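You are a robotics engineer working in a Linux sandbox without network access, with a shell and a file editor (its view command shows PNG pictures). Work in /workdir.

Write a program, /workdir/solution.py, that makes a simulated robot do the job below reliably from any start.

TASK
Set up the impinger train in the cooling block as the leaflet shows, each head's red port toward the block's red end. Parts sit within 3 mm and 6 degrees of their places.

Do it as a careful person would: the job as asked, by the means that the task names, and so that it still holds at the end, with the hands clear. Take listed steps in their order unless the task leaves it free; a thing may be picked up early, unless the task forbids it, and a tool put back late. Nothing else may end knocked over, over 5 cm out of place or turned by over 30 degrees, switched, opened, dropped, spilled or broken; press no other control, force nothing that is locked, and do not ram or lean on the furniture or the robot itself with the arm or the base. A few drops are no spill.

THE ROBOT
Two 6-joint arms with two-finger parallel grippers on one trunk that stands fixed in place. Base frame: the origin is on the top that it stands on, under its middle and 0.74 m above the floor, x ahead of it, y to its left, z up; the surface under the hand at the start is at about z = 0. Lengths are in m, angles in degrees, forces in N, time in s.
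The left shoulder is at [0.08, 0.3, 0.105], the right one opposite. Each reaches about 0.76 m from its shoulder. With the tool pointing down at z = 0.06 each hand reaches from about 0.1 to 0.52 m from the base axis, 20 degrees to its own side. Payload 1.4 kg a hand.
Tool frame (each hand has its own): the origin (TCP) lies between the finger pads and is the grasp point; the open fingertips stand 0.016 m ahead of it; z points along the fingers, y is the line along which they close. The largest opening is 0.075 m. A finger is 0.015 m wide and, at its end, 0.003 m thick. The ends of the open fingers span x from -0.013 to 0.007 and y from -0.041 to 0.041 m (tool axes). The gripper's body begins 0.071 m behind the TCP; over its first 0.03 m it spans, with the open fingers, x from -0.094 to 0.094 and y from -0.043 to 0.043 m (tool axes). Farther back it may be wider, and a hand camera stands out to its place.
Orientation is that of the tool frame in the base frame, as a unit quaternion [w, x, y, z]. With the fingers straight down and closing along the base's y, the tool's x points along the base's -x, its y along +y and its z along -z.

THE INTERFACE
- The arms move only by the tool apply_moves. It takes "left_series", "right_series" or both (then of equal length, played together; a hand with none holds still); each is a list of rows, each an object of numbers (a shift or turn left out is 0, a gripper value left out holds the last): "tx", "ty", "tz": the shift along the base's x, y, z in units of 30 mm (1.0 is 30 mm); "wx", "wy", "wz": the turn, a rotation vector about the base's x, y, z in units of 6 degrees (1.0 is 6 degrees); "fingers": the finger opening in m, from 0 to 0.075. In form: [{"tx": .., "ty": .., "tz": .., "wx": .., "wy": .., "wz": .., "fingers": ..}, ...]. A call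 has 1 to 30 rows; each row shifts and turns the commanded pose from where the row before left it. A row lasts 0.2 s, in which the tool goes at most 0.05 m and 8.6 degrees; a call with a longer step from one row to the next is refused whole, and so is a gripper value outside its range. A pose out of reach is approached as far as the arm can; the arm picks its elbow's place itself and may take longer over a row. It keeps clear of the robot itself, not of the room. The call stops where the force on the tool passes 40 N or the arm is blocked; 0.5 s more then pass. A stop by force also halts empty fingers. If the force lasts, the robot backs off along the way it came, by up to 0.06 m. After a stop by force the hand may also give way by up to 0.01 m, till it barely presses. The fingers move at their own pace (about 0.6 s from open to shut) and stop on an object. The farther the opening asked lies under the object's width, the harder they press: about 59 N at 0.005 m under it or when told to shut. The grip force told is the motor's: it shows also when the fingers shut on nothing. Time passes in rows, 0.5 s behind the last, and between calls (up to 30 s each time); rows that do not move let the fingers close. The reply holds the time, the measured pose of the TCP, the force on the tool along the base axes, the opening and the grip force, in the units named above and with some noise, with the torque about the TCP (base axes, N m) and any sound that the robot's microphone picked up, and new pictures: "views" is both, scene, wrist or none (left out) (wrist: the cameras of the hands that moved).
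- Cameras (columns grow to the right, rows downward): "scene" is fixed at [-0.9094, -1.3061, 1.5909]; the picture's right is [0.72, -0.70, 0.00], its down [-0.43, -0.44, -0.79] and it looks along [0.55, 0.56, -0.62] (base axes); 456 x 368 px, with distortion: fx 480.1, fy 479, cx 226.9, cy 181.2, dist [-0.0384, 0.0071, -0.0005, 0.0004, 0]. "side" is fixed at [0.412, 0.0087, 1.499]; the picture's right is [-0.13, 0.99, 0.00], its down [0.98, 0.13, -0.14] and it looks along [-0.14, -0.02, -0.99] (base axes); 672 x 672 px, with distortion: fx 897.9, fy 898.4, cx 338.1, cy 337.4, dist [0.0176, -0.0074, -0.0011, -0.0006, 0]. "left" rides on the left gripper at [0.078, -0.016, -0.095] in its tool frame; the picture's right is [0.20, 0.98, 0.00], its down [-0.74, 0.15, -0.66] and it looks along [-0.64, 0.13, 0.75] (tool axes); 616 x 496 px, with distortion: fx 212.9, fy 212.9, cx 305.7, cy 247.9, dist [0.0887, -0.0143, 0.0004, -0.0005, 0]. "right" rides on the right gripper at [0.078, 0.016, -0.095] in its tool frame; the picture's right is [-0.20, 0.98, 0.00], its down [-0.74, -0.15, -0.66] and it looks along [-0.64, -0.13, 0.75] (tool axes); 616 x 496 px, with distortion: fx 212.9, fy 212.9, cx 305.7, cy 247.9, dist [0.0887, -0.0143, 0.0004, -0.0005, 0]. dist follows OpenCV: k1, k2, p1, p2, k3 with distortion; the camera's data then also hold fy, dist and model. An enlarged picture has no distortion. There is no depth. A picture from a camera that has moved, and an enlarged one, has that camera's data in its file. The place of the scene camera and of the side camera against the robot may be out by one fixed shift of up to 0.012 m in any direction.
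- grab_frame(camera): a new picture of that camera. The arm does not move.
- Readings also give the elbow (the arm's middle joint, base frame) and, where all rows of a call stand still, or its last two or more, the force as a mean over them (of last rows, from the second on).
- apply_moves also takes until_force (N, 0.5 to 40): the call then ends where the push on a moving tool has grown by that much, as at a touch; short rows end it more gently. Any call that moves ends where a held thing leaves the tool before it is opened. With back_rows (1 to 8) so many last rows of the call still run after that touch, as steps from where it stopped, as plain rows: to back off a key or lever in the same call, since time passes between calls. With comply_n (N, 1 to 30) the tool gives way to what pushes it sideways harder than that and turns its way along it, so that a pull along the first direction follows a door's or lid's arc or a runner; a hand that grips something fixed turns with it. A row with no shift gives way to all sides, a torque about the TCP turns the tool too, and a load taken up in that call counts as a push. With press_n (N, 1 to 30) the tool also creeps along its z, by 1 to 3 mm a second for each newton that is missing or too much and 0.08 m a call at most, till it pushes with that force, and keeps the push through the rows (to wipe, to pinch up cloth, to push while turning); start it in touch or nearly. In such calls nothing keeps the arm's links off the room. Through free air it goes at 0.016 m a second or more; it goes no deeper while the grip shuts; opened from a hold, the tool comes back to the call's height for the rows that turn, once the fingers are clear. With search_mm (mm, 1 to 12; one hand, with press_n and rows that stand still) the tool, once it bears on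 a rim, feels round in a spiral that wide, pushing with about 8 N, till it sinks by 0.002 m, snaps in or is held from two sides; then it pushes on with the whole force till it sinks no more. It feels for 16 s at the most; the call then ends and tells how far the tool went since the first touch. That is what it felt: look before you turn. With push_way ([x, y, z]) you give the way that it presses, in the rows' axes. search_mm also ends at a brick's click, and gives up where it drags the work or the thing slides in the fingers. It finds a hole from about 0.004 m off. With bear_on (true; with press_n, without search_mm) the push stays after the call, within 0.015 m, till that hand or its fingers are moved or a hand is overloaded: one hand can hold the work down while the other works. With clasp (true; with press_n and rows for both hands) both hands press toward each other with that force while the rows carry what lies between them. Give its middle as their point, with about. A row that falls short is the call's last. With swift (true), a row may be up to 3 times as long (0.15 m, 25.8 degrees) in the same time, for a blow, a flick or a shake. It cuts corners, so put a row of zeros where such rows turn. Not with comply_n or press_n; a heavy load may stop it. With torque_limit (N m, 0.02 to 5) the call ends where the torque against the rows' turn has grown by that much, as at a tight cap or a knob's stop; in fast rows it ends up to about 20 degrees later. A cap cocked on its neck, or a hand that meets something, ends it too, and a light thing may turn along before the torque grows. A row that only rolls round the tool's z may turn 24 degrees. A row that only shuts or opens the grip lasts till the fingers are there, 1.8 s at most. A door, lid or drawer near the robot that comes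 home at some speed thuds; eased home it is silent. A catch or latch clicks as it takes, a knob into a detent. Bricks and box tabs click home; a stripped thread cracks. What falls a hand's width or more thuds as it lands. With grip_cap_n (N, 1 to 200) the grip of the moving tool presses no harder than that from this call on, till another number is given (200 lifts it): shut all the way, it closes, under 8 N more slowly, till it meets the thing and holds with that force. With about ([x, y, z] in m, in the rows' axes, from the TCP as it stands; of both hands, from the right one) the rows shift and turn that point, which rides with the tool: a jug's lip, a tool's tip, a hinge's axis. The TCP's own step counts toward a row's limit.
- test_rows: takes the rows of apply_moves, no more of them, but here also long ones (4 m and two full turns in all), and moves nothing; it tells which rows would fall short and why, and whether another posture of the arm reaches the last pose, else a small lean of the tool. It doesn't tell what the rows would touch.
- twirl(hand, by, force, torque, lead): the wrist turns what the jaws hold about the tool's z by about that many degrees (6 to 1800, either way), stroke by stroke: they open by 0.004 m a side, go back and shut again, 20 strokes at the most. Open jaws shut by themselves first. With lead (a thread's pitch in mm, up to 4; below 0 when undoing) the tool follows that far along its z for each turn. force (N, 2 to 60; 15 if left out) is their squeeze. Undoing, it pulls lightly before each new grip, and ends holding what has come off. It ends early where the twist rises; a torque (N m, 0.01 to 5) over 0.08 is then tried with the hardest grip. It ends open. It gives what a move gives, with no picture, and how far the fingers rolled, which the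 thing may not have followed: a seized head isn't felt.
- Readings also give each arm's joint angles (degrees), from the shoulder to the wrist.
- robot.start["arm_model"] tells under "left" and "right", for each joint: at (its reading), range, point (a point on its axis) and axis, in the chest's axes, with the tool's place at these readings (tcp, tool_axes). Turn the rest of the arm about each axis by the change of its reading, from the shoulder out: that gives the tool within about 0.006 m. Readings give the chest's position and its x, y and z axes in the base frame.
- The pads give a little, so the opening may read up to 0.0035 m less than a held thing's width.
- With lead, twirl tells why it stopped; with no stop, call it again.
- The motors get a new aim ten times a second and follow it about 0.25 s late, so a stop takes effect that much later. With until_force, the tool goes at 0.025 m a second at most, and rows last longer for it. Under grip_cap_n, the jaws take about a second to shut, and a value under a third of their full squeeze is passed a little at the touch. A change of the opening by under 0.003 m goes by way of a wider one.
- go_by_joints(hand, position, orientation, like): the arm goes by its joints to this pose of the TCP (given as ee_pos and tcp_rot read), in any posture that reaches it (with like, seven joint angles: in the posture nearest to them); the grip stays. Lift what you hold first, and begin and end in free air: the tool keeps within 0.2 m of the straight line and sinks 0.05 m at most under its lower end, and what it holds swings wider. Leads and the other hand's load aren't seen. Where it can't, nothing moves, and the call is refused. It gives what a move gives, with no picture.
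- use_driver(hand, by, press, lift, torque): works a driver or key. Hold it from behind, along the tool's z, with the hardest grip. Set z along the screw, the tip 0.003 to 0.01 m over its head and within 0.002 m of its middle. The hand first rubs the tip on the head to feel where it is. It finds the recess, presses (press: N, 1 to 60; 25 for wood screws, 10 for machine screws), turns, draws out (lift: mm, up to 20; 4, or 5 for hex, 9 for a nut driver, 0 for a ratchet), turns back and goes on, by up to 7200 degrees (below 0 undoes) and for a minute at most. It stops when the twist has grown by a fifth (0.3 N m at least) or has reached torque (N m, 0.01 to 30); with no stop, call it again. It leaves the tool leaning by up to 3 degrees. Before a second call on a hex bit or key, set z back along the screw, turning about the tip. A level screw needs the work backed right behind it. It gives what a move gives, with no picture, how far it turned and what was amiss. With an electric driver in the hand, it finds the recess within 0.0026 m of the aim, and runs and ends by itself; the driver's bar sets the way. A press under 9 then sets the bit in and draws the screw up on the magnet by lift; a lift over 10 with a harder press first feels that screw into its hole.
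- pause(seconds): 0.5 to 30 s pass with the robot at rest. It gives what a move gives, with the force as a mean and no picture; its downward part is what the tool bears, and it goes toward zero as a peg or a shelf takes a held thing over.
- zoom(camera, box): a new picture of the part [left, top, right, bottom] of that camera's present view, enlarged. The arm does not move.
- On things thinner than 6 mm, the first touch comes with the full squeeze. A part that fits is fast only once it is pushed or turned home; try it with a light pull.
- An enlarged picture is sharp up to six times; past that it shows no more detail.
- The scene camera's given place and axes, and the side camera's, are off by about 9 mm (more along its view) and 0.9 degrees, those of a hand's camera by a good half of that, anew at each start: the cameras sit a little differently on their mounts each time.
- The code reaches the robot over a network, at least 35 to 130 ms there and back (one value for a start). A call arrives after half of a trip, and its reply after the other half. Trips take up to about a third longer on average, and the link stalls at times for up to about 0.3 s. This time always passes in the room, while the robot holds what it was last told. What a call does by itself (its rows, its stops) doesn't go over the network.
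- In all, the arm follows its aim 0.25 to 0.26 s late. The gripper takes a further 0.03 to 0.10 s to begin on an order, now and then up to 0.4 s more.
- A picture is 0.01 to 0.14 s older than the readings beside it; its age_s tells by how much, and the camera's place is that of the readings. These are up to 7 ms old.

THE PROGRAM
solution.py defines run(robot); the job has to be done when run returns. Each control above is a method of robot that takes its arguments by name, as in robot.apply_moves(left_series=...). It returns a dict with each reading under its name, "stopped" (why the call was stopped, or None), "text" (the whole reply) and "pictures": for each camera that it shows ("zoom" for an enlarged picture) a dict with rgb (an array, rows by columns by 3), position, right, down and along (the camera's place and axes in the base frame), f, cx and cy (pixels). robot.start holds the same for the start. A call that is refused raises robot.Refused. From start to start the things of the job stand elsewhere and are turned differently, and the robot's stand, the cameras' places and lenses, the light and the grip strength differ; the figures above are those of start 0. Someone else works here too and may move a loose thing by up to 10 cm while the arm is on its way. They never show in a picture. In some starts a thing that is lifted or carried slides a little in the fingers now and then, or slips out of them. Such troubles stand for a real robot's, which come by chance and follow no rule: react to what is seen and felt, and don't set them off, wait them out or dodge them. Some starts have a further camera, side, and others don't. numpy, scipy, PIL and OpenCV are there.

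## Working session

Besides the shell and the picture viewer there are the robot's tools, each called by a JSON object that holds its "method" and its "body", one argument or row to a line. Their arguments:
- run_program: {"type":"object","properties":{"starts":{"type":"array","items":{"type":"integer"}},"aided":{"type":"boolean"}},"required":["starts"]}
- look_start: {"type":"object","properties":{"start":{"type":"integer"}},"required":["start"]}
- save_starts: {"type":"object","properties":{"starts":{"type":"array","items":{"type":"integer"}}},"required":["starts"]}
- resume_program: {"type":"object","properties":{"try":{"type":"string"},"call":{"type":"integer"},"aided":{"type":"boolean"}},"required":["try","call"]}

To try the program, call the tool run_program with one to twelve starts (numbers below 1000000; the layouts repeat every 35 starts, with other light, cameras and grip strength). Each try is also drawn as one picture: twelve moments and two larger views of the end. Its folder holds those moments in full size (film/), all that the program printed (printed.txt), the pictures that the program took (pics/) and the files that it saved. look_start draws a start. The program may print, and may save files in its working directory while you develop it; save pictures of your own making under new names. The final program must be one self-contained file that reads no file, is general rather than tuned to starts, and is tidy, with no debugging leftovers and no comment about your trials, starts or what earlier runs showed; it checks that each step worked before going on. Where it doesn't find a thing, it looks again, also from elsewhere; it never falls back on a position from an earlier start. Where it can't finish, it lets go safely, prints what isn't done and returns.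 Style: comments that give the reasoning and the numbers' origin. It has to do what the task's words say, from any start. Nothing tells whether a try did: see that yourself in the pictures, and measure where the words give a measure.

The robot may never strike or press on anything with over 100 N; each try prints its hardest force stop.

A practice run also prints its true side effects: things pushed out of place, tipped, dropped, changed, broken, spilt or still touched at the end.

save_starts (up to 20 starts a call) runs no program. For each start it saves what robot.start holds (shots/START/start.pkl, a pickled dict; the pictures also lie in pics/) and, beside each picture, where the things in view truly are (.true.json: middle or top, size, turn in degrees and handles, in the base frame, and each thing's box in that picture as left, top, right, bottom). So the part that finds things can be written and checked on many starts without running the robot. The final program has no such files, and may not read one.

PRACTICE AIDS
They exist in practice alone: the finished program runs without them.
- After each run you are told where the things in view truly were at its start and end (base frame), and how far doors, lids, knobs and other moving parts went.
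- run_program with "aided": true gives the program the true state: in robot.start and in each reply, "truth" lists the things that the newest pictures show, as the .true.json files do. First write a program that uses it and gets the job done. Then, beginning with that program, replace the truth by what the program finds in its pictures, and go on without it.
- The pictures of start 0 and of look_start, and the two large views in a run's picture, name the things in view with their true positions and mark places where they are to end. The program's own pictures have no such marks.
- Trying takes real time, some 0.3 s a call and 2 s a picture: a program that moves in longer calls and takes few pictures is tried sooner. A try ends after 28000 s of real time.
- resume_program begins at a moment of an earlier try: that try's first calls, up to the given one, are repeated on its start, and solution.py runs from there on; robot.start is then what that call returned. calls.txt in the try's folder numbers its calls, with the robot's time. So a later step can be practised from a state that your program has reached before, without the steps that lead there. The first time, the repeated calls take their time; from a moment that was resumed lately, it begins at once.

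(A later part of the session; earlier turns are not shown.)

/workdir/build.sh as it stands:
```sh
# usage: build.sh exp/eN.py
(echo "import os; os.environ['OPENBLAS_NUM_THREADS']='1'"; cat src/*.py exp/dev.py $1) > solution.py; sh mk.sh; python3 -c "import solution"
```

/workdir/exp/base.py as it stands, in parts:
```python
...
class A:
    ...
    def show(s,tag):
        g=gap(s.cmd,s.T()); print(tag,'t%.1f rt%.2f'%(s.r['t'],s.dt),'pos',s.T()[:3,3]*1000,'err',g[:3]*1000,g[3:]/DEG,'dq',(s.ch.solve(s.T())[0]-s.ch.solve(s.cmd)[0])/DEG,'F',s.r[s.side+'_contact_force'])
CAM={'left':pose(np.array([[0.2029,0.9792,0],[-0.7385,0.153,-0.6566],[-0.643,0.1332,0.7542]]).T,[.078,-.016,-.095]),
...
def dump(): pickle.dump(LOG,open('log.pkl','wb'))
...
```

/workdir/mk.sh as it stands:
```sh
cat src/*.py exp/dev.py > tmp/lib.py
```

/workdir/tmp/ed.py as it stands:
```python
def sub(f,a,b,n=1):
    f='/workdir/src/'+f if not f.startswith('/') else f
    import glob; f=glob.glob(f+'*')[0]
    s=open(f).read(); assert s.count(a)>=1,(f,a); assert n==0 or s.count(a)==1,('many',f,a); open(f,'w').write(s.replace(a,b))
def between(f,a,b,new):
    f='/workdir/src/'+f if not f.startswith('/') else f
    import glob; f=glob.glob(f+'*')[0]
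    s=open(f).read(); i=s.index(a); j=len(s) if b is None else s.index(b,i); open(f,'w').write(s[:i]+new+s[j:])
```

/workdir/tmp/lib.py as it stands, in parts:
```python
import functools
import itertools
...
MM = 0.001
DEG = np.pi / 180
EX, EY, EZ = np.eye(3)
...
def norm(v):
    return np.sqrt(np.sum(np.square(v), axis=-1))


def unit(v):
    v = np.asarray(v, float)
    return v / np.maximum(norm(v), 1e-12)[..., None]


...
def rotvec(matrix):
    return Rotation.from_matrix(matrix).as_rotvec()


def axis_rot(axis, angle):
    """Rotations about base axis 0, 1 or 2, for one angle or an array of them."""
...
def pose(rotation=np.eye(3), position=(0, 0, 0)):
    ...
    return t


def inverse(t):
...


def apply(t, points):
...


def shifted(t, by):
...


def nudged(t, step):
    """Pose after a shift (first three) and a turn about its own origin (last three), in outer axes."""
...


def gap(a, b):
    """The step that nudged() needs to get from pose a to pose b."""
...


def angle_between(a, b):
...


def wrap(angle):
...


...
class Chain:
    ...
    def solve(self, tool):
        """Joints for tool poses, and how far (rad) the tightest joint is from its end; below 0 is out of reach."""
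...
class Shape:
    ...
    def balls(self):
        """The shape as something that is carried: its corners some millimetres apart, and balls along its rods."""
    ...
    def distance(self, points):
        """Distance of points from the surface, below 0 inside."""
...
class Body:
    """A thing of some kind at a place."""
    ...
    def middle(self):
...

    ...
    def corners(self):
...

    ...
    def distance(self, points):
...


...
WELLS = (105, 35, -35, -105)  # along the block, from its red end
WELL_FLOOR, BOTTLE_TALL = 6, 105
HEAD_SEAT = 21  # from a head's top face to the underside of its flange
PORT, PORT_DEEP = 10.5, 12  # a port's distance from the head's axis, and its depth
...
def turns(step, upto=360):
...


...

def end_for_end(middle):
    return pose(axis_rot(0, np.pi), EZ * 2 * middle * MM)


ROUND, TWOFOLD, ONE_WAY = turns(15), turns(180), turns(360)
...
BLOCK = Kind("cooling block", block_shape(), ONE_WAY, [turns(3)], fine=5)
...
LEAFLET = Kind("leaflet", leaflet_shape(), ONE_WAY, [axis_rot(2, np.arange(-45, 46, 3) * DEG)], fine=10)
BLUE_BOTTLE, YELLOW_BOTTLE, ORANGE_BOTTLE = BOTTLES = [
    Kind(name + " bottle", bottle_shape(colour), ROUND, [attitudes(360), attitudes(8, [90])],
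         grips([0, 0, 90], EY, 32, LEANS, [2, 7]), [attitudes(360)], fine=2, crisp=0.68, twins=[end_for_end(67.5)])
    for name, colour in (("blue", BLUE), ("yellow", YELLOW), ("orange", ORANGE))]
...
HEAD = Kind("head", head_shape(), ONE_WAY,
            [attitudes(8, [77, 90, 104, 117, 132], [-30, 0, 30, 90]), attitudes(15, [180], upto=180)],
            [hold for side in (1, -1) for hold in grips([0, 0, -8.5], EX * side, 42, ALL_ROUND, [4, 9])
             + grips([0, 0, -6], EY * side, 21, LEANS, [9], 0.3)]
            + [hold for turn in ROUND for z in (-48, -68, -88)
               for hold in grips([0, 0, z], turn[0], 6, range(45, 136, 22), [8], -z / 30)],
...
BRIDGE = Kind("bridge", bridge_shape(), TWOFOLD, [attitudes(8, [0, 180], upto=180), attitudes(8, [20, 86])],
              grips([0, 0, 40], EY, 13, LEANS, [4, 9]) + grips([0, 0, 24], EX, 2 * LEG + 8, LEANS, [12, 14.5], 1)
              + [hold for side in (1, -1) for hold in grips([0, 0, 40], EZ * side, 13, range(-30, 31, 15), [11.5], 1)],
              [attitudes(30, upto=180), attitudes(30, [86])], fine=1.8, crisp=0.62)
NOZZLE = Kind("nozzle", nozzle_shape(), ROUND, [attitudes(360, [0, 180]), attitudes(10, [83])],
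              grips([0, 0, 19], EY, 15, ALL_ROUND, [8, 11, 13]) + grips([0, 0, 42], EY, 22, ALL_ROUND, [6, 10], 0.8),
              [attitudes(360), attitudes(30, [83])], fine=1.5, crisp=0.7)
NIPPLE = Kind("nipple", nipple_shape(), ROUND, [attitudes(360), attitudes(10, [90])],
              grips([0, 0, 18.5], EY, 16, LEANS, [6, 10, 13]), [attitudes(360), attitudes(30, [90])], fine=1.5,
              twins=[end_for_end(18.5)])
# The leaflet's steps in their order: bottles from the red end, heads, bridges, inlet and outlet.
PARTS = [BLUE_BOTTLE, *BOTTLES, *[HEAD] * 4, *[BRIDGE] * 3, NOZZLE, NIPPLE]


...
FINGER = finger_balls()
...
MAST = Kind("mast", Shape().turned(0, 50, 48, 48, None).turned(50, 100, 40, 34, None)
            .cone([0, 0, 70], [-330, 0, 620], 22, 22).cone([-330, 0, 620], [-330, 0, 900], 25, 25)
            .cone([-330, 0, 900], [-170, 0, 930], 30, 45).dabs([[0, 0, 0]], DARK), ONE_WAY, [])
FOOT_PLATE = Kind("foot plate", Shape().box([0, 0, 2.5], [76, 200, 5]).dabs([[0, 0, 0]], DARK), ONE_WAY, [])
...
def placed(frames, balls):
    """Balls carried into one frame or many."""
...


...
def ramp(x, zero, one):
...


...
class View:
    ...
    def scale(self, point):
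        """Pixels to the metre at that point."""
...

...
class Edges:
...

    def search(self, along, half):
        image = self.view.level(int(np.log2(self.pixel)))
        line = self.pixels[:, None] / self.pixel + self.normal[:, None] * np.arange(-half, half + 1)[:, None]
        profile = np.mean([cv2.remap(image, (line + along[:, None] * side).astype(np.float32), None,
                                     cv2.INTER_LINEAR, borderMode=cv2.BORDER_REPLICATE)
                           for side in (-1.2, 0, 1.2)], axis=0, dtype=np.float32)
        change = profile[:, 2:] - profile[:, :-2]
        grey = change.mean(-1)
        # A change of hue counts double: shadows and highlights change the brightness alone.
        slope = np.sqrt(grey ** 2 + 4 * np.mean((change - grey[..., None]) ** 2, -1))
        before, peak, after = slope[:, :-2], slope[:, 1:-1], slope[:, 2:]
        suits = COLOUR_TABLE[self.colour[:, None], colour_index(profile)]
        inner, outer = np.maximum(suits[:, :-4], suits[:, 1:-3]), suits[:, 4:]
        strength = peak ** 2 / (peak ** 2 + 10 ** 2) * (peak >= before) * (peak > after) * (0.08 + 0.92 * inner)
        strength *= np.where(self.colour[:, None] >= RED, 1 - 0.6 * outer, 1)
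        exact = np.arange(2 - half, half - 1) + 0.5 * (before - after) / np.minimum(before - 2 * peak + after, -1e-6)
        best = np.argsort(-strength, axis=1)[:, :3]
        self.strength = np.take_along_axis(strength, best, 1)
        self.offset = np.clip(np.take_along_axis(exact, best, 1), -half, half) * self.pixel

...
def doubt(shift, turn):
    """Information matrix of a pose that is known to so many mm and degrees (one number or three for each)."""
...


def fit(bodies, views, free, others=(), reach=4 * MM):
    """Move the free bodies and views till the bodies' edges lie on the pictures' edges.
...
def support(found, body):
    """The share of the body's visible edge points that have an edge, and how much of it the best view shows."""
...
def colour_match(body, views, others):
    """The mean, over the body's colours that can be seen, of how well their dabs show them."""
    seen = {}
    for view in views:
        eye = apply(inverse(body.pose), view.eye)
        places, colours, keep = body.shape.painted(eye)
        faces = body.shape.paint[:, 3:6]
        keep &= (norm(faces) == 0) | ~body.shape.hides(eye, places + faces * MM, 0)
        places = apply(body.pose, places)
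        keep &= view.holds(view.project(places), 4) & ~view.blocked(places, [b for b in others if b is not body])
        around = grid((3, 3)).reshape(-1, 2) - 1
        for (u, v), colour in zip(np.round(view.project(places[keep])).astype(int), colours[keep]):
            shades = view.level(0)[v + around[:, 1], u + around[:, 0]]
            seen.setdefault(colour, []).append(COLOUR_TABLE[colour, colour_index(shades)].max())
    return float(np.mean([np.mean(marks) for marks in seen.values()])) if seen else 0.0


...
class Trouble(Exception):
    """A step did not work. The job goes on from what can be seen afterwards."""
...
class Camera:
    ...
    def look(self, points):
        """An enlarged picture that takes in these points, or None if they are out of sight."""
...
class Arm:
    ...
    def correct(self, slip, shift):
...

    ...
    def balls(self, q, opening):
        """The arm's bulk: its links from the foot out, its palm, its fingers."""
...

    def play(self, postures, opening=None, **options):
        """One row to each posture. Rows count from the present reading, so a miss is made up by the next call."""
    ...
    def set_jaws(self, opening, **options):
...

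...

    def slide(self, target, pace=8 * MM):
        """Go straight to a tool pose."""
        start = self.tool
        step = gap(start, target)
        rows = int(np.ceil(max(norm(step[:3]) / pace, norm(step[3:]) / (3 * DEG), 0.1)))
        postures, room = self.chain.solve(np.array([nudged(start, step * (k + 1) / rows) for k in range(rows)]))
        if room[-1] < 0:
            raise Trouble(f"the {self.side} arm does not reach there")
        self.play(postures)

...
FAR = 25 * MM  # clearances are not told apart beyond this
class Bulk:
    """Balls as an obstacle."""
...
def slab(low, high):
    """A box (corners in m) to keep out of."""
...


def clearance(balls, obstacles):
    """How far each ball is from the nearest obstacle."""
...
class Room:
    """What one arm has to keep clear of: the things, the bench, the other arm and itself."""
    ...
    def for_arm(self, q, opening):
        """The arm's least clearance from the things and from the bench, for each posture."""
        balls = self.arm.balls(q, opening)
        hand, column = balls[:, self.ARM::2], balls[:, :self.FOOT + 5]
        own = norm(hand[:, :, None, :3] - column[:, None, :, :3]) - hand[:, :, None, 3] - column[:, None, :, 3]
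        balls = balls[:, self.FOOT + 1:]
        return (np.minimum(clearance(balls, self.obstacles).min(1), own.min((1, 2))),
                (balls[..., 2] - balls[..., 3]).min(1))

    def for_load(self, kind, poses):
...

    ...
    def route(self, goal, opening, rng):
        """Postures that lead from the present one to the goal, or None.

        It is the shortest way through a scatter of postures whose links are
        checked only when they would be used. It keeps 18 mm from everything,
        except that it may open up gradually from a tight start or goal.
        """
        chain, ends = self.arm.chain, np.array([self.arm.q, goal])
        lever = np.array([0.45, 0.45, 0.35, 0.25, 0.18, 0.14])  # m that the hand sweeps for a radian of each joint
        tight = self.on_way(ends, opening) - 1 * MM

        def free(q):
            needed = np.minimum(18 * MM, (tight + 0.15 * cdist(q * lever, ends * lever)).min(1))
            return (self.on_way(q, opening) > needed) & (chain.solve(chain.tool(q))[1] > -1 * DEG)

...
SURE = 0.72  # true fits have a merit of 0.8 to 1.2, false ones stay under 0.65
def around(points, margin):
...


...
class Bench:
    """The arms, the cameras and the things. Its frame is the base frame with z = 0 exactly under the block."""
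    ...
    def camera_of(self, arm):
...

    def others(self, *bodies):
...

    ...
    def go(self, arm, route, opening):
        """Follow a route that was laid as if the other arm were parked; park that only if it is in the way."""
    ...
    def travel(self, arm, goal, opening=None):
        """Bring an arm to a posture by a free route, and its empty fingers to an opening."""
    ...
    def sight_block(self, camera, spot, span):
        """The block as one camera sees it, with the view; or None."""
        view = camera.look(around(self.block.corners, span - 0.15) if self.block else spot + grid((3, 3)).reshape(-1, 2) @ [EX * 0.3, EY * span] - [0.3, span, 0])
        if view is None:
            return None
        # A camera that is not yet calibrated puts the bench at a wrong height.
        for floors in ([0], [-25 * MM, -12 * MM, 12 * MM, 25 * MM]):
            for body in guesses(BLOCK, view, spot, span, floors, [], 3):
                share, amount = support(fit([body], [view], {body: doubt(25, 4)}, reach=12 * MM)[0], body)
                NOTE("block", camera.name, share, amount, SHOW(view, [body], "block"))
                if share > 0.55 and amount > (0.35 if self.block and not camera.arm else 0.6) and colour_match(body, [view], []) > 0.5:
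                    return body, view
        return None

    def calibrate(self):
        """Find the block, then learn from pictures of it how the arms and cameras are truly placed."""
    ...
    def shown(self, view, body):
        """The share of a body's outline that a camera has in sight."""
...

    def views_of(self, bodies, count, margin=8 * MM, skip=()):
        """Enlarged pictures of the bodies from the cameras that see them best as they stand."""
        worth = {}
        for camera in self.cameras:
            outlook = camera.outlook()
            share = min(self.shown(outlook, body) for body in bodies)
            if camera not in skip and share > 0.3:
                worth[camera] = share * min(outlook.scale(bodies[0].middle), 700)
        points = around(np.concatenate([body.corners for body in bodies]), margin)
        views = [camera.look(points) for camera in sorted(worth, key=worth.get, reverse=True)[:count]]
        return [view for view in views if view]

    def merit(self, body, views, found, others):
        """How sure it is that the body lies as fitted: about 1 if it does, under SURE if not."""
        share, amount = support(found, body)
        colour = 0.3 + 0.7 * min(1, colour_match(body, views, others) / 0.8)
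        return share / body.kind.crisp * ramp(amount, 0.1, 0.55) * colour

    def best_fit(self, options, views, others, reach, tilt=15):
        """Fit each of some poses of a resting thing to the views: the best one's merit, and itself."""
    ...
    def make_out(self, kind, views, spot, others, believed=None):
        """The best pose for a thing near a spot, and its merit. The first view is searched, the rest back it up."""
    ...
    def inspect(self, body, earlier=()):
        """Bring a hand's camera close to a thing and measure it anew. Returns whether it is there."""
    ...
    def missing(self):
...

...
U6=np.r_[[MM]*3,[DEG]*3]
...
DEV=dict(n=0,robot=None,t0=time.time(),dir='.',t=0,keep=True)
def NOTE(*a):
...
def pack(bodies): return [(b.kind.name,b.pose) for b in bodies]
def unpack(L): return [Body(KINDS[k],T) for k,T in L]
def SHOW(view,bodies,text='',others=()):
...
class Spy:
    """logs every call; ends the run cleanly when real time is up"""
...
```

```bash
cd /workdir/tmp; python3 - <<'E'
from ed import *
sub('45_','''"""The mean, over the body's colours that can be seen, of how well their dabs show them."""''','''"""How well the body's dabs show their colours. Its main colour counts most; the others tell its ends apart."""''')
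sub('45_','''    return float(np.mean([np.mean(marks) for marks in seen.values()])) if seen else 0.0''','''    main = min(1, np.mean(seen.pop(body.kind.colour, [0.35])) / 0.7)
    return float(main * (0.78 + 0.22 * np.mean([np.mean(marks) for marks in seen.values()] or [0.7])))''')
sub('60_',"0.7 * min(1, colour_match(body, views, others) / 0.8)","0.7 * colour_match(body, views, others)")
sub('60_',"colour_match(body, [view], []) > 0.5","colour_match(body, [view], []) > 0.48")
sub('55_','''        balls = balls[:, self.FOOT + 1:]
''','''        balls = balls[:, self.FOOT + 1:]
        balls[:, :-2 * len(FINGER), 3] += 4 * MM  # only the fingers are known to a millimetre
''')
sub('55_',"It keeps 18 mm","It keeps 15 mm"); sub('55_',"np.minimum(18 * MM,","np.minimum(15 * MM,")
sub('30_','''PARTS = [BLUE_BOTTLE, *BOTTLES, *[HEAD] * 4, *[BRIDGE] * 3, NOZZLE, NIPPLE]
''','''STEPS = ([Step(kind, [(0, [x, 0, 40])], 40 - WELL_FLOOR, 34, 34) for kind, x in zip([BLUE_BOTTLE, *BOTTLES], WELLS)]
         + [Step(HEAD, [(k, [0, 0, BOTTLE_TALL])], -HEAD_SEAT, 11, 86) for k in (1, 2, 3, 4)]
         + [Step(BRIDGE, [(k, [-PORT, 0, 0]), (k + 1, [PORT, 0, 0])], *[PORT_DEEP] * 3) for k in (5, 6, 7)]
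         + [Step(NOZZLE, [(5, [PORT, 0, 0])], *[PORT_DEEP] * 3), Step(NIPPLE, [(8, [-PORT, 0, 0])], *[PORT_DEEP] * 3)])
PARTS = [step.kind for step in STEPS]
''')
sub('30_','''def end_for_end(''','''class Step:
    """One step of the leaflet. The train is the block followed by the parts that are set up so far."""

    def __init__(self, kind, mouths, sunk, enters, clears):
        self.kind = kind
        self.mouths = [(k, np.multiply(place, MM)) for k, place in mouths]  # which member of the train, and where on it
        self.sunk = sunk * MM  # how far the seated part's origin is under the mouth
        self.enters, self.clears = enters * MM, clears * MM  # heights over the seat where the close fit begins, and where it is out

    def hosts(self, train):
        return [train[k] for k, _ in self.mouths]

    def openings(self, train):
        return np.array([apply(train[k].pose, place) for k, place in self.mouths])

    def seat(self, train):
        """The part's pose when seated: upright like the block, and along it or along its two mouths."""
        mouths, axes = self.openings(train), train[0].pose[:3, :3]
        along = (mouths[0] - mouths[-1]) @ axes + 1e-9 * EX
        return pose(axes @ axis_rot(2, np.arctan2(along[1], along[0])), mouths.mean(0) - axes[:, 2] * self.sunk)


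def end_for_end(''')
sub('60_','''    def search(self''','''    def survey(self):
        """Find everything; after that, only what lies outside this job's stretch of the bench is unknown."""
        self.search()
        if not self.missing():
            ends = np.concatenate([thing.corners[:, 1] for thing in self.things if thing.kind in PARTS])
            y = self.block.middle[1]
            low, high = min(ends.min() - 0.08, y - 0.48), max(ends.max() + 0.08, y + 0.48)
            self.unknown = [slab([-1, -2, -1], [2, low, 0.06]), slab([-1, high, -1], [2, 2, 0.06]),
                            slab([0.45, -2, -1], [2, low - 0.1, 0.3]), slab([0.45, y + 0.6, -1], [2, 2, 0.3]),
                            slab([0.69, -2, -1], [2, 2, 2])]

    def search(self''')
E
cat > ../src/70_plan.py <<'E'


# ---------------------------------------------------------------------------
# Choosing grips
# ---------------------------------------------------------------------------

BACK_OFF = 40 * MM  # this far back, the fingertips are clear of any part
PLAY = 5 * MM  # between a part and each open finger
HOVER = 14 * MM  # over a mouth, before the part has been measured against it
Hold = collections.namedtuple("Hold", "cost arm place tool width way_out")


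def backed(tool, by=BACK_OFF):
    return shifted(tool, -tool[..., :3, 2] * by)


def straight_up(height):
    return np.linspace(EZ * min(height, 36 * MM) / 3, EZ * height, 4)[None]


def ways_out(room, body):
    """The freest few paths (four shifts each) on which a loose part can be lifted away."""
    around_it = turns(30)[:, None, :, 0] * np.array([[0], [30], [60], [90]]) + EZ * np.array([[12], [18], [30], [60]])
    ways = np.r_[straight_up(60 * MM), around_it * MM]
    now, room = room.for_load(body.kind, body.pose), room.for_load(body.kind, shifted(body.pose, ways))
    worth = np.minimum(room, 12 * MM).sum(1) + 8 * MM * (np.arange(len(ways)) == 0)
    worth -= (room.min(1) < min(now - 1.5 * MM, 0)) | (room[:, -1] < 3 * MM)
    return ways[np.argsort(-worth)[:np.clip((worth > worth.max() - 4 * MM).sum(), 1, 3)]]


class Holds:
    """The costs of all grips of one arm on a part, for each of the poses that count as one place.

    They start as lower bounds; the costly check for obstacles is made only for those in the running.
    """

    def __init__(self, room, places, place_costs, grips, widths, ways, spoilt):
        self.room, self.places, self.widths, self.ways = room, places, widths, ways
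        self.tools = places[:, None] @ grips
        sight = unit((self.tools @ room.arm.mount)[..., :3, 3] - self.tools[..., :3, 3])
        self.base = place_costs[:, None] + 0.8 * ramp(sight[..., 2], 0.45, -0.3)  # the camera should look down on the work
        for tool in spoilt:
            self.base += np.exp(-norm(self.tools[..., :3, 3] - tool[:3, 3]) / 0.02
                                - np.sum((self.tools - tool)[..., :3, :3] ** 2, (-1, -2)) / 0.3)
        self.cost = self.base + self.strain(room.arm.chain.solve(self.tools)[1])
        self.way = np.full(self.cost.shape, -1)  # which way out is best, once checked

    @staticmethod
    def strain(reach):
        return np.where(reach > 3 * DEG, ramp(reach, 18 * DEG, 3 * DEG) ** 2, np.inf)

    @classmethod
    def hindrance(cls, room, tools, openings):
        """A cost for having the hand at these poses, which grows toward the joints' ends and near obstacles."""
        q, reach = room.arm.chain.solve(tools)
        cost = cls.strain(reach)
        can = np.isfinite(cost)
        if can.any():
            things, bench = room.for_arm(q[can], np.broadcast_to(openings, can.shape)[can])
            cost[can] += np.where((things > 1 * MM) & (bench > 0.5 * MM),
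                                  2 * ramp(things, 9 * MM, 1 * MM) ** 2 + ramp(bench, 5 * MM, 0.5 * MM) ** 2, np.inf)
        return cost

    def check(self, grips):
        """Check the best few unchecked entries of these grips: at the part, backing off from it, and lifting it."""
        rows = np.argsort(self.cost[:, grips], axis=0)[:3]
        rows, columns = rows.ravel(), np.tile(grips, len(rows))
        new = (self.way[rows, columns] < 0) & np.isfinite(self.cost[rows, columns])
        at = rows[new], columns[new]
        tools, widths = self.tools[at], self.widths[at[1]]
        cost, way = self.hindrance(self.room, tools, widths + 2 * PLAY), np.zeros(len(tools), int)
        for share in (1, 0.45):
            on = np.isfinite(cost)
            cost[on] = np.maximum(cost[on], self.hindrance(self.room, backed(tools[on], share * BACK_OFF), widths[on] + 2 * PLAY))
        on = np.isfinite(cost)
        out = self.hindrance(self.room, shifted(tools[on, None, None], self.ways), widths[on, None, None]).max(2)
        cost[on], way[on] = np.maximum(cost[on], out.min(1)), out.argmin(1)
        self.cost[at], self.way[at] = self.base[at] + cost, way

    def hold(self, grip, cost):
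        """The best entry of a grip, or None while that is unchecked."""
        row = self.cost[:, grip].argmin()
        if self.way[row, grip] < 0:
            return None
        return Hold(cost, self.room.arm, self.places[row], self.tools[row, grip], self.widths[grip], self.ways[self.way[row, grip]])


def least_costs(grip_costs, *places):
    return grip_costs + sum(holds.cost.min(0) for holds in places)


def cheapest(grip_costs, *places):
    """The Hold at the first of some places whose grip serves best at all of them, or None."""
    for _ in range(400):
        total = least_costs(grip_costs, *places)
        grips = np.argsort(total)[:min(10, np.isfinite(total).sum())]
        if not len(grips):
            break
        unchecked = [holds for holds in places if not holds.hold(grips[0], 0)]
        if not unchecked:
            return places[0].hold(grips[0], total[grips[0]])
        unchecked[0].check(grips)
    return None


def best_of(holds):
    return min(filter(None, holds), key=lambda hold: hold.cost, default=None)


class Planner:
    """Finds grips that serve both where a part lies and where it is to go."""

    def __init__(self, bench):
        self.bench, self.train, self.spoilt = bench, [bench.block], []

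    def loose(self):
        return [thing for thing in self.bench.things if thing.kind in PARTS and thing not in self.train]

    def foreseen(self, step):
        """The train as it will be when that step is due."""
        train = list(self.train)
        for earlier in STEPS[len(train) - 1:STEPS.index(step)]:
            train.append(Body(earlier.kind, earlier.seat(train)))
        return train

    def last_step_of(self, body):
        return [step for step in STEPS if step.kind is body.kind][-1]

    def socket_of(self, body):
        """The step in whose mouth the body stands, well or badly, or None."""
        for step in STEPS[:len(self.train)]:
            if step.kind.shape.radius == body.shape.radius and body.pose[2, 2] > 0.9:
                off = body.pose[:3, 3] - step.seat(self.train)[:3, 3]
                if norm(off[:2]) < 10 * MM and -5 * MM < off[2] < step.clears:
                    return step
        return None

    def holds(self, room, body, places, ways, costs=0.0, held=False):
        arm = room.arm
        grips, widths = (arm.grip[None], np.array([arm.opening + 2 * MM])) if held else (body.kind.grips, body.kind.widths)
        return Holds(room, places, costs + np.zeros(len(places)), grips, widths, ways, self.spoilt)

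    def where_it_lies(self, arm, body, things=None):
        room, step = self.bench.room(arm, self.bench.others(body) if things is None else things), self.socket_of(body)
        ways = straight_up(step.clears + HOVER) if step else ways_out(room, body)
        return self.holds(room, body, body.pose @ body.kind.alike, ways)

    def where_it_goes(self, arm, body, step, held=False):
        train = self.foreseen(step)
        room = self.bench.room(arm, self.bench.others(body, *self.train) + train)
        seat, variants, costs = step.seat(train), body.kind.alike, 0.0
        if body.kind is HEAD:
            # A head may go in facing the wrong way and be turned afterwards, if each new grip gains on that.
            variants, wrong = pose(ROUND), np.abs(wrap(np.arange(len(ROUND)) * 15 * DEG))
            limit = norm(gap(seat, body.pose)[3:]) - 20 * DEG if self.socket_of(body) and not held else 4
            costs = np.where(wrong < 1 * DEG, 0, np.where(wrong < limit, 1 + 0.7 * wrong, np.inf))
        return self.holds(room, body, seat @ variants, straight_up(step.clears + HOVER), costs, held)

    def direct(self, body, step):
        """The Hold with which to take a loose part straight to its seat, or None."""
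        return best_of(cheapest(body.kind.grip_costs, self.where_it_lies(arm, body), self.where_it_goes(arm, body, step))
                       for arm in self.bench.arms)

    def free_spots(self, body):
        """Random steady poses on the open bench between the robot and the block."""
        rng, kind = self.bench.rng, body.kind
        x, y, _ = self.train[0].middle
        places = kind.steady[rng.integers(len(kind.steady), size=600)]
        middles = rng.uniform([0.12, y - 0.4, 0], [x + 0.04, y + 0.4, 0], (600, 3))
        places = shifted(places, middles - (places[:, :3, :3] @ kind.shape.middle) * [1, 1, 0])
        feet = [Bulk(arm.balls(arm.q, 0.0)[:Room.FOOT] + [0, 0, 0, 0.08]) for arm in self.bench.arms]
        free = clearance(placed(places, kind.shape.balls), self.bench.things + feet).min(1) >= FAR
        return places[free][:90]

    def by_way_of_bench(self, body, step):
        """The Hold with which to take a part that has to be put down again, or, if held, to put it down; or None."""
        holder = next((arm for arm in self.bench.arms if arm.load is body), None)
        costs, up = body.kind.grip_costs, straight_up(50 * MM)
        rooms = [self.bench.room(arm, self.bench.others(body)) for arm in self.bench.arms]
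        ends = [self.where_it_goes(room.arm, body, step) for room in rooms]
        starts = [] if holder else [self.where_it_lies(room.arm, body) for room in rooms]
        if not holder and not best_of(cheapest(costs, start) for start in starts):
            return None
        options = []
        for spot in self.free_spots(body):
            places = spot @ body.kind.alike
            between = [self.holds(room, body, places, up) for room in rooms]
            first = [(costs, *pair) for pair in zip(starts, between)]
            first += [(np.zeros(1), self.holds(room, body, places, up, held=True)) for room in rooms if room.arm is holder]
            options.append((first, [(costs, *pair) for pair in zip(between, ends)]))

        def bound(option):
            # Where no spot leads on to the seat, any other spot is a fresh chance.
            first, second = (min(least_costs(*leg).min() for leg in legs) for legs in option)
            return first + min(second, 12)

        found = []
        for _ in range(min(len(options), 30)):
            option = options.pop(int(np.argmin([bound(option) for option in options])))
            if bound(option) >= min([hold.cost - 0.15 * len(found) for hold in found], default=np.inf):
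                break
            hold = best_of(cheapest(*leg) for leg in option[0])
            if hold:
                onward = best_of(cheapest(*leg) for leg in option[1])
                found.append(hold._replace(cost=hold.cost + (onward.cost if onward else 12)))
        return best_of(found)

    def will_be_walled_in(self, body):
        """Whether the train will stand in the way of taking this part when its turn comes."""
        fixed = self.bench.others(*self.loose(), *self.train)

        def cost(train):
            hold = best_of(cheapest(body.kind.grip_costs, self.where_it_lies(arm, body, fixed + train)) for arm in self.bench.arms)
            return hold.cost if hold else np.inf

        return self.train[0].distance(body.corners).min() < 0.15 and cost(self.foreseen(self.last_step_of(body))) > cost(self.train) + 1.2

    def lies_over_block(self, body):
        over = np.abs(apply(inverse(self.train[0].pose), placed(body.pose, body.shape.balls)[:, :3]))
        return ((over[:, 0] < 0.135) & (over[:, 1] < 0.025)).any() and not self.socket_of(body)
E
cat > ../src/80_job.py <<'E'


# ---------------------------------------------------------------------------
# The job
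# ---------------------------------------------------------------------------

def misfit(body, seat):
    """How far (m, rad) a part is from its seat, turns that leave it the same apart."""
    turn = angle_between(body.pose[:3, 2], seat[:3, 2])
    if len(body.kind.alike) < 3:
        turn = min(norm(gap(body.pose, place)[3:]) for place in seat @ body.kind.alike)
    return norm(body.pose[:3, 3] - seat[:3, 3]), turn


def sits(body, seat):
    """Two thirds of what the task allows, which leaves room for the error of measuring."""
    shift, turn = misfit(body, seat)
    return shift < 2 * MM and turn < 4 * DEG


class Job:
    def __init__(self, robot):
        self.bench = Bench(robot)
        self.planner, self.train, self.within_reach = None, [], set()

    # -- Measuring at the hand -----------------------------------------------

    def look_again(self, arm, body, tool, width):
        """Measure a part that is about to be taken, and whatever the fingers will come close to."""
        bench, camera = self.bench, self.bench.camera_of(arm)
        hand = arm.balls(arm.chain.solve(tool)[0], width + 2 * PLAY)[Room.ARM:]
        for thing in bench.others(body):
            if thing.kind not in (MAST, FOOT_PLATE, LEAFLET) and clearance(hand, [thing]).min() < 8 * MM:
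                view = camera.look(around(thing.corners, 10 * MM))
                merit, seen = bench.best_fit([thing.at(thing.pose)], [view], bench.others(thing), 6 * MM) if view else (0, None)
                NOTE("  neighbour", thing.kind.name, merit, seen and gap(thing.pose, seen.pose) / U6, seen and SHOW(view, [seen], "nb", bench.others(thing)))
                if merit > SURE:
                    thing.pose = seen.pose
        view = camera.look(around(body.corners, 20 * MM))
        views = [view] + bench.views_of([body], 1, 15 * MM, skip=[camera])
        merit, seen = bench.make_out(body.kind, views, body.middle, bench.others(body), body) if view else (0, None)
        NOTE("  again", merit, seen and gap(body.pose, seen.pose) / U6, seen and [SHOW(v, [seen], "again %.2f" % merit, bench.others(body)) for v in views])
        if merit < 0.8 * SURE:
            if not bench.inspect(body):
                bench.things.remove(body)
            raise Trouble(f"the {body.kind.name} was not where it had been")
        body.pose = min(seen.pose @ (pose(turns(1)) if len(body.kind.alike) > 2 else body.kind.alike),
                        key=lambda place: np.square(place - body.pose).sum())

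    def find_load(self, arm):
        """Measure how the part sits between the fingers: it may have slid, or swung about the line of the grip."""
        bench, part = self.bench, arm.load
        view = bench.camera_of(arm).look(around(part.corners, 15 * MM))
        merit, seen = 0, None
        for spread in (0, 0.4, 1, 2) if view else ():
            slips = bench.rng.normal(size=(14 if spread else 1, 6)) * [5 * MM, 0, 5 * MM, 3 * DEG, 20 * DEG, 3 * DEG] * spread
            options = [part.at(arm.tool @ nudged(pose(), slip) @ inverse(arm.grip)) for slip in slips]
            merit, seen = max((merit, seen), bench.best_fit(options, [view], bench.others(part), 5 * MM), key=lambda result: result[0])
            if merit > SURE:
                break
        NOTE("  load", merit, seen and gap(inverse(arm.grip), inverse(arm.tool) @ seen.pose) / U6, seen and SHOW(view, [seen], "load %.2f" % merit, bench.others(part)))
        if merit > 0.4:
            part.pose, arm.grip = seen.pose, inverse(seen.pose) @ arm.tool

    def measure(self, arm, part, step):
        """Measure a part and what it goes into against each other, in the frame of this arm's camera."""
        bench, camera, hosts = self.bench, self.bench.camera_of(arm), step.hosts(self.train)
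        bodies = [part, *hosts]
        points = np.r_[around(part.corners, 6 * MM), around(step.openings(self.train), 0.5 * part.shape.radius + 22 * MM)]
        views = [camera.look(points)] + bench.views_of(bodies, 2, points=points, skip=[camera])
        if views[0] is None:
            raise Trouble(f"the {part.kind.name} is out of sight")
        before = [body.pose for body in bodies]
        free = {host: doubt(4, [0.5, 0.5, 2]) for host in hosts} | {part: doubt(2, 3)}
        fit(bodies, views[:1], free, bench.things, 6 * MM)
        for view in views[1:]:
            fit(bodies, [view], {view: doubt(5, 0.05)}, bench.things, 9 * MM)
        found, spread = fit(bodies, views, free | {view: doubt(5, 0.3) for view in views[1:]}, bench.things, 3 * MM)
        shares = [support(found, body)[0] / body.kind.crisp for body in bodies]
        NOTE("  measure", np.array(shares), "off", gap(step.seat(self.train), part.pose)[:3] / MM, "tilt %.1f" % (misfit(part, step.seat(self.train))[1] / DEG), "moved", [gap(a, b.pose) / U6 for a, b in zip(before, bodies)][:2], "sd %.2f" % (np.sqrt(np.linalg.eigvalsh(spread[part][:2, :2])[1]) / MM), [v.camera.name + SHOW(v, bodies, "measure", bench.things) for v in views])
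        if min(shares) < 0.5:
            for body, place in zip(bodies, before):
                body.pose = place
            raise Trouble(f"the {part.kind.name} could not be measured against its place")
        if arm.load:
            arm.grip = inverse(part.pose) @ arm.tool

    # -- Taking and leaving --------------------------------------------------

    def take(self, body, hold):
        bench, arm = self.bench, hold.arm
        NOTE("TAKE", body.kind.name, body.middle / MM, arm.side, "cost %.2f w %.0f" % (hold.cost, hold.width / MM), arm.chain.solve(hold.tool)[0] / DEG, hold.way_out[-1] / MM)
        grip, opening = inverse(body.pose) @ hold.tool, hold.width + 2 * PLAY
        self.planner.spoilt.append(hold.tool)  # till it has worked
        bench.travel(arm, arm.chain.solve(backed(hold.tool))[0], opening)
        self.look_again(arm, body, hold.tool, hold.width)
        tool = body.pose @ grip
        change, q = gap(hold.tool, tool), arm.chain.solve(np.array([tool, backed(tool, 0.45 * BACK_OFF)]))[0]
        if norm(change[:3]) > 12 * MM or norm(change[3:]) > 15 * DEG or np.min(bench.room(arm, bench.others(body)).for_arm(q, opening)[0]) < 0:
            raise Trouble(f"the {body.kind.name} lies otherwise than it seemed")
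        arm.settle(backed(tool, 0.75 * BACK_OFF), 1.5 * MM)
        arm.slide(backed(tool, 4 * MM))
        arm.settle(tool, 1 * MM, tries=2)
        arm.set_jaws(0)
        NOTE("  width", arm.opening / MM, gap(tool, arm.tool) / U6)
        if not -4.5 * MM < arm.opening - hold.width < 2.5 * MM:  # the pads give by up to 3.5 mm
            self.let_go(arm, opening)
            raise Trouble(f"the fingers did not close on the {body.kind.name} as they should")
        arm.load, arm.grip = body, inverse(body.pose) @ arm.tool
        arm.slide(*shifted(arm.tool, hold.way_out))
        self.find_load(arm)
        self.planner.spoilt.pop()

    def let_go(self, arm, opening=0.0):
        arm.load = None
        arm.set_jaws(max(opening, arm.opening + 2 * PLAY))
        arm.slide(backed(arm.tool))

    def put_down(self, hold):
        arm, part = hold.arm, hold.arm.load
        NOTE("DOWN", part.kind.name, hold.place[:3, 3] / MM, "cost %.2f" % hold.cost, arm.chain.solve(hold.tool)[0] / DEG)
        self.bench.travel(arm, arm.chain.solve(shifted(hold.tool, hold.way_out[-1]))[0])
        self.find_load(arm)
        arm.settle(shifted(hold.place @ arm.grip, 6 * MM * EZ), 1.5 * MM)
        arm.slide(hold.place @ arm.grip, pace=3 * MM)
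        self.let_go(arm)
        if not self.bench.inspect(part):
            self.bench.things.remove(part)

    def insert(self, hold, step):
        arm, part = hold.arm, hold.arm.load
        facing = inverse(step.seat(self.train)) @ hold.place
        NOTE("INSERT", len(self.train), part.kind.name, "cost %.2f" % hold.cost, "facing %.0f" % (rotvec(facing[:3, :3])[2] / DEG), arm.chain.solve(hold.tool)[0] / DEG)

        def over_seat(height):
            return step.seat(self.train) @ facing @ pose(position=EZ * height)

        def aim():
            """How far the ends that go into the mouths are to the side of them, and how much the part leans."""
            ends = apply(inverse(over_seat(step.enters)), step.openings(self.train))
            off = (apply(part.pose, ends) - step.openings(self.train)) @ self.train[0].pose[:3, :2]
            return norm(off).max(), angle_between(part.pose[:3, 2], self.train[0].pose[:3, 2])

        self.planner.spoilt.append(hold.tool)
        self.bench.travel(arm, arm.chain.solve(shifted(hold.tool, hold.way_out[-1]))[0])
        self.find_load(arm)
        self.measure(arm, part, step)
        arm.settle(over_seat(step.clears + 9 * MM) @ arm.grip, 2 * MM)
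        for tries in range(5):
            arm.settle(over_seat(step.enters + 3 * MM) @ arm.grip, 0.5 * MM)
            self.measure(arm, part, step)
            NOTE("  aim", aim()[0] / MM, aim()[1] / DEG)
            if aim()[0] < (0.7 + 0.15 * tries) * MM and aim()[1] < (1.2 + 0.3 * tries) * DEG:
                break
        arm.slide(over_seat(step.enters - 5 * MM) @ arm.grip, pace=2 * MM)
        NOTE("  in", gap(over_seat(step.enters - 5 * MM) @ arm.grip, arm.tool) / U6, DEV["last"][arm.side + "_contact_force"])
        self.measure(arm, part, step)
        if (inverse(over_seat(step.enters)) @ part.pose)[2, 3] > -1.5 * MM:
            arm.slide(over_seat(step.clears + HOVER) @ arm.grip)
            raise Trouble(f"the {part.kind.name} caught on the rim")
        arm.slide(over_seat(0) @ arm.grip, pace=4 * MM)
        NOTE("  home", gap(over_seat(0) @ arm.grip, arm.tool) / U6, DEV["last"][arm.side + "_contact_force"])
        self.let_go(arm)
        self.measure(arm, part, step)
        NOTE("  sits", misfit(part, step.seat(self.train))[0] / MM, misfit(part, step.seat(self.train))[1] / DEG)
        if not sits(part, over_seat(0)):
            raise Trouble(f"the {part.kind.name} does not sit properly")
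        self.planner.spoilt.pop()
        if sits(part, step.seat(self.train)):
            self.train.append(part)

    # -- What to do next -----------------------------------------------------

    def move_aside(self, bodies):
        for body in bodies:
            hold = self.planner.by_way_of_bench(body, self.planner.last_step_of(body))
            if hold:
                self.take(body, hold)
                return True
        return False

    def go_on(self):
        bench, planner, step = self.bench, self.planner, STEPS[len(self.train) - 1]
        for arm in bench.arms:
            if arm.load:
                due = arm.load.kind is step.kind
                hold = due and cheapest(np.zeros(1), planner.where_it_goes(arm, arm.load, step, held=True))
                if hold:
                    return self.insert(hold, step)
                hold = planner.by_way_of_bench(arm.load, step if due else planner.last_step_of(arm.load))
                if not hold:
                    raise Trouble(f"there is no place to put the {arm.load.kind.name} down")
                return self.put_down(hold)
        if bench.missing():
            bench.survey()
        for body in planner.loose():
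            if body not in self.within_reach:
                if (planner.lies_over_block(body) or planner.will_be_walled_in(body)) and self.move_aside([body]):
                    return None
                self.within_reach.add(body)
        parts = [body for body in planner.loose() if body.kind is step.kind]
        parts = [body for body in parts if planner.socket_of(body)] or parts
        if not parts:
            raise Trouble(f"no {step.kind.name} is to be found")
        for plan in (planner.direct, planner.by_way_of_bench):
            holds = {body: hold for body in parts if (hold := plan(body, step))}
            if holds:
                body = min(holds, key=lambda body: holds[body].cost)
                return self.take(body, holds[body])
        near = {body: min(body.distance(part.corners).min() for part in parts) for body in planner.loose() if body not in parts}
        if not self.move_aside([body for body in sorted(near, key=near.get) if near[body] < 0.1]):
            raise Trouble(f"there is no way to take a {step.kind.name}")

    def work(self):
        self.bench.calibrate()
        self.planner = Planner(self.bench)
        self.train = self.planner.train
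        troubles = collections.Counter()
        for _ in range(120):
            if len(self.train) > len(STEPS):
                break
            try:
                self.go_on()
            except Trouble as trouble:
                NOTE("TROUBLE", trouble)
                troubles[len(self.train)] += 1
                if troubles[len(self.train)] > 3:
                    raise
            SAVE(self)
        for arm in self.bench.arms:
            self.bench.travel(arm, arm.parked)
E
python3 - <<'E'
from ed import *
sub('10_','import functools','import collections\nimport functools')
between('50_','    def slide(self',None,'''    def slide(self, *targets, pace=8 * MM):
        """Go straight to a tool pose, or through several."""
        tools = []
        for start, target in zip([self.tool, *targets], targets):
            step = gap(start, target)
            rows = int(np.ceil(max(norm(step[:3]) / pace, norm(step[3:]) / (3 * DEG), 0.1)))
            tools += [nudged(start, step * (k + 1) / rows) for k in range(rows)]
        postures, room = self.chain.solve(np.array(tools))
        if room[-1] < -1 * DEG:
            raise Trouble(f"the {self.side} arm does not reach there")
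        self.play(postures)

    def settle(self, target, within, tries=4):
        """Slide to a tool pose and make up for what the joints' friction leaves undone."""
        for _ in range(tries):
            self.slide(target)
            miss = gap(self.tool, target)
            NOTE("    settle", miss / U6)
            if norm(miss[:3]) < within and norm(miss[3:]) < 1.5 * DEG:
                return
            if norm(miss[:3]) > 8 * MM:
                raise Trouble(f"something holds the {self.side} hand back")
''')
between('60_','    def views_of(self','    def merit(','''    def views_of(self, bodies, count, margin=8 * MM, points=None, skip=()):
        """Enlarged pictures of the bodies from the cameras that see them best as they stand."""
        worth = {}
        for camera in self.cameras:
            outlook = camera.outlook()
            shares = [self.shown(outlook, body) for body in bodies]
            if camera not in skip and shares[0] > 0.3 and min(shares) > 0.15:
                worth[camera] = shares[0] * min(outlook.scale(bodies[0].middle), 700)
        if points is None:
            points = around(np.concatenate([body.corners for body in bodies]), margin)
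        views = [camera.look(points) for camera in sorted(worth, key=worth.get, reverse=True)[:count]]
        return [view for view in views if view]

''')
E
cat >> ../exp/dev.py <<'E'
def SAVE(job):
    b=job.bench
    with open(DEV['dir']+'/states.pkl','ab') as f:
        pickle.dump(dict(call=DEV.get('calls',0),things=pack(b.things),train=[b.things.index(t) for t in job.train],arms=[(a.slip,a.chain.foot-a.told.foot,a.mount,a.load and b.things.index(a.load),a.grip,a.reading,a.opening) for a in b.arms],cams={c.name:c.place for c in b.cameras},unknown=[(u.shape.low,u.shape.high) for u in b.unknown]),f)
def records(path):
    out=[]
    with open(glob.glob(path)[0],'rb') as f:
        try:
            while True: out.append(pickle.load(f))
        except (EOFError,pickle.UnpicklingError): return out
def restore(job,st):
    b=job.bench; b.things=unpack(st['things']); b.block=next(t for t in b.things if t.kind is BLOCK)
    for a,(slip,shift,mount,load,grip,reading,opening) in zip(b.arms,st['arms']):
        a.correct(slip,shift); a.mount=mount; a.load=b.things[load] if load else None; a.grip=grip; a.reading=reading; a.opening=opening
    b.cameras=[c for c in b.cameras if c.name in st['cams']]
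    for c in b.cameras: c.place=st['cams'][c.name]
    b.unknown=[slab(*u) for u in st['unknown']]
    job.planner=Planner(b); job.train=job.planner.train; job.train[:]=[b.things[i] for i in st['train']]
E
cat > ../exp/e6.py <<'E'
def run(robot):
    robot=Spy(robot,LIMIT)
    job=Job(robot)
    try: job.work()
    except OutOfTime: print('out of time')
    except Trouble as t: print('gave up',t)
    finally:
        NOTE('END',len(job.train)-1); print('set up',len(job.train)-1); bench=job.bench
        pickle.dump((pack(bench.things),[(a.slip,a.chain.foot-a.told.foot,a.mount) for a in bench.arms]),open('things.pkl','wb'))
LIMIT=900
E
cd ..; sh build.sh exp/e6.py; cd tmp; cat > t21.py <<'E'
from lib import *
class R: pass
for run in sys.argv[1:]:
    s=int(run.split('start')[1]); r=R(); r.start=pickle.load(open(f'../shots/{s}/start.pkl','rb'))
    b=Bench(r); b.things=unpack(pickle.load(open(f'../runs/{run}/things.pkl','rb'))[0]); b.block=next(t for t in b.things if t.kind is BLOCK)
    b.search=lambda:0; b.survey(); P=Planner(b)
    t0=time.time(); print(run,'early',[(x.kind.name,x.middle) for x in P.loose() if P.lies_over_block(x) or P.will_be_walled_in(x)],'%.1fs'%(time.time()-t0))
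    for step in STEPS:
        t0=time.time(); parts=[x for x in P.loose() if x.kind is step.kind]
        for plan in (P.direct,P.by_way_of_bench):
            H={x:h for x in parts if (h:=plan(x,step))}
            if H: break
        x=min(H,key=lambda x:H[x].cost) if H else parts[0]; h=H.get(x)
        print('  ',step.kind.name,x.middle,plan.__name__,h and ('%.2f'%h.cost,h.arm.side,round(h.width/MM),np.round(h.arm.chain.solve(h.tool)[0]/DEG)),'%.1fs'%(time.time()-t0))
        x.pose=step.seat(P.train); P.train.append(x)
E
python3 t21.py 010_start2 010_start9
```

```text
010_start2 early [('bridge', array([ 0.44, -0.2 ,  0.03]))] 0.4s
   blue bottle [0.24 0.31 0.05] direct ('0.25', 'left', 32, array([ 12., -36., 138.,  55., -19., -39.])) 0.5s
   blue bottle [0.12 0.01 0.05] direct ('0.04', 'right', 32, array([ 51.,  10., 121.,  53.,  45., -84.])) 0.0s
   yellow bottle [0.46 0.11 0.05] direct ('0.79', 'left', 32, array([-14.,  28.,  82.,  56., -43., -69.])) 0.0s
   orange bottle [0.37 0.22 0.05] direct ('1.09', 'right', 32, array([58., 46., 58., 30.,  3.,  2.])) 0.0s
   head [ 0.37 -0.49  0.02] by_way_of_bench ('6.18', 'right', 6, array([-45.,  24., 102.,  44.,  35.,  15.])) 0.5s
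   head [ 0.37 -0.48  0.02] by_way_of_bench ('3.45', 'right', 6, array([-46.,  26., 101.,  45.,  39.,  17.])) 0.4s
   head [ 0.38 -0.36  0.02] by_way_of_bench None 0.2s
   head [ 0.32 -0.35  0.01] by_way_of_bench None 0.1s
   bridge [0.13 0.06 0.02] direct ('0.72', 'right', 13, array([72., 21., 99., 57., 30., 83.])) 0.1s
   bridge [0.31 0.13 0.02] direct ('0.88', 'left', 13, array([-24., -12., 142.,  14., -26., -30.])) 0.1s
   bridge [ 0.44 -0.2   0.03] by_way_of_bench None 0.1s
   nozzle [ 0.17 -0.07  0.02] direct ('1.35', 'left', 22, array([-73.,  10., 113.,  28.,   1.,   3.])) 0.1s
   nipple [ 0.34 -0.09  0.02] direct ('5.36', 'right', 16, array([ 45.,  -4., 141.,   2., -23., -27.])) 0.1s
010_start9 early [('bridge', array([ 0.47, -0.21,  0.02]))] 0.6s
   blue bottle [ 0.31 -0.11  0.05] direct ('0.04', 'right', 32, array([ 70.,   6., 137.,  30., -60.,  99.])) 0.7s
   blue bottle [ 0.32 -0.25  0.05] direct ('0.04', 'right', 32, array([ 46.,  -4., 135.,  51., -45.,  86.])) 0.1s
   yellow bottle [0.12 0.04 0.05] direct ('0.04', 'right', 32, array([ 55.,  10., 121.,  44.,  45., -97.])) 0.1s
   orange bottle [0.43 0.06 0.05] direct ('0.18', 'right', 32, array([ 60.,  45.,  69.,  56., -44., 106.])) 0.3s
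   head [ 0.16 -0.37  0.02] by_way_of_bench None 0.5s
   head [ 0.38 -0.61  0.02] by_way_of_bench None 0.3s
   head [ 0.52 -0.52  0.02] by_way_of_bench None 0.2s
   head [ 0.31 -0.6   0.02] by_way_of_bench None 0.1s
   bridge [ 0.14 -0.12  0.03] direct ('0.76', 'right', 13, array([103., -29., 155.,  48., -29., 104.])) 0.1s
   bridge [ 0.12 -0.48  0.03] direct ('3.39', 'right', 57, array([-71., -17., 138.,  57.,  14.,  79.])) 0.0s
   bridge [ 0.47 -0.21  0.02] by_way_of_bench None 0.0s
   nozzle [0.31 0.03 0.02] direct ('1.36', 'right', 22, array([ 49.,  21., 100.,  37.,  19.,  40.])) 0.1s
   nipple [0.22 0.03 0.02] direct ('3.13', 'right', 16, array([ 56.,  21., 103.,  53.,  29.,  84.])) 0.1s
```

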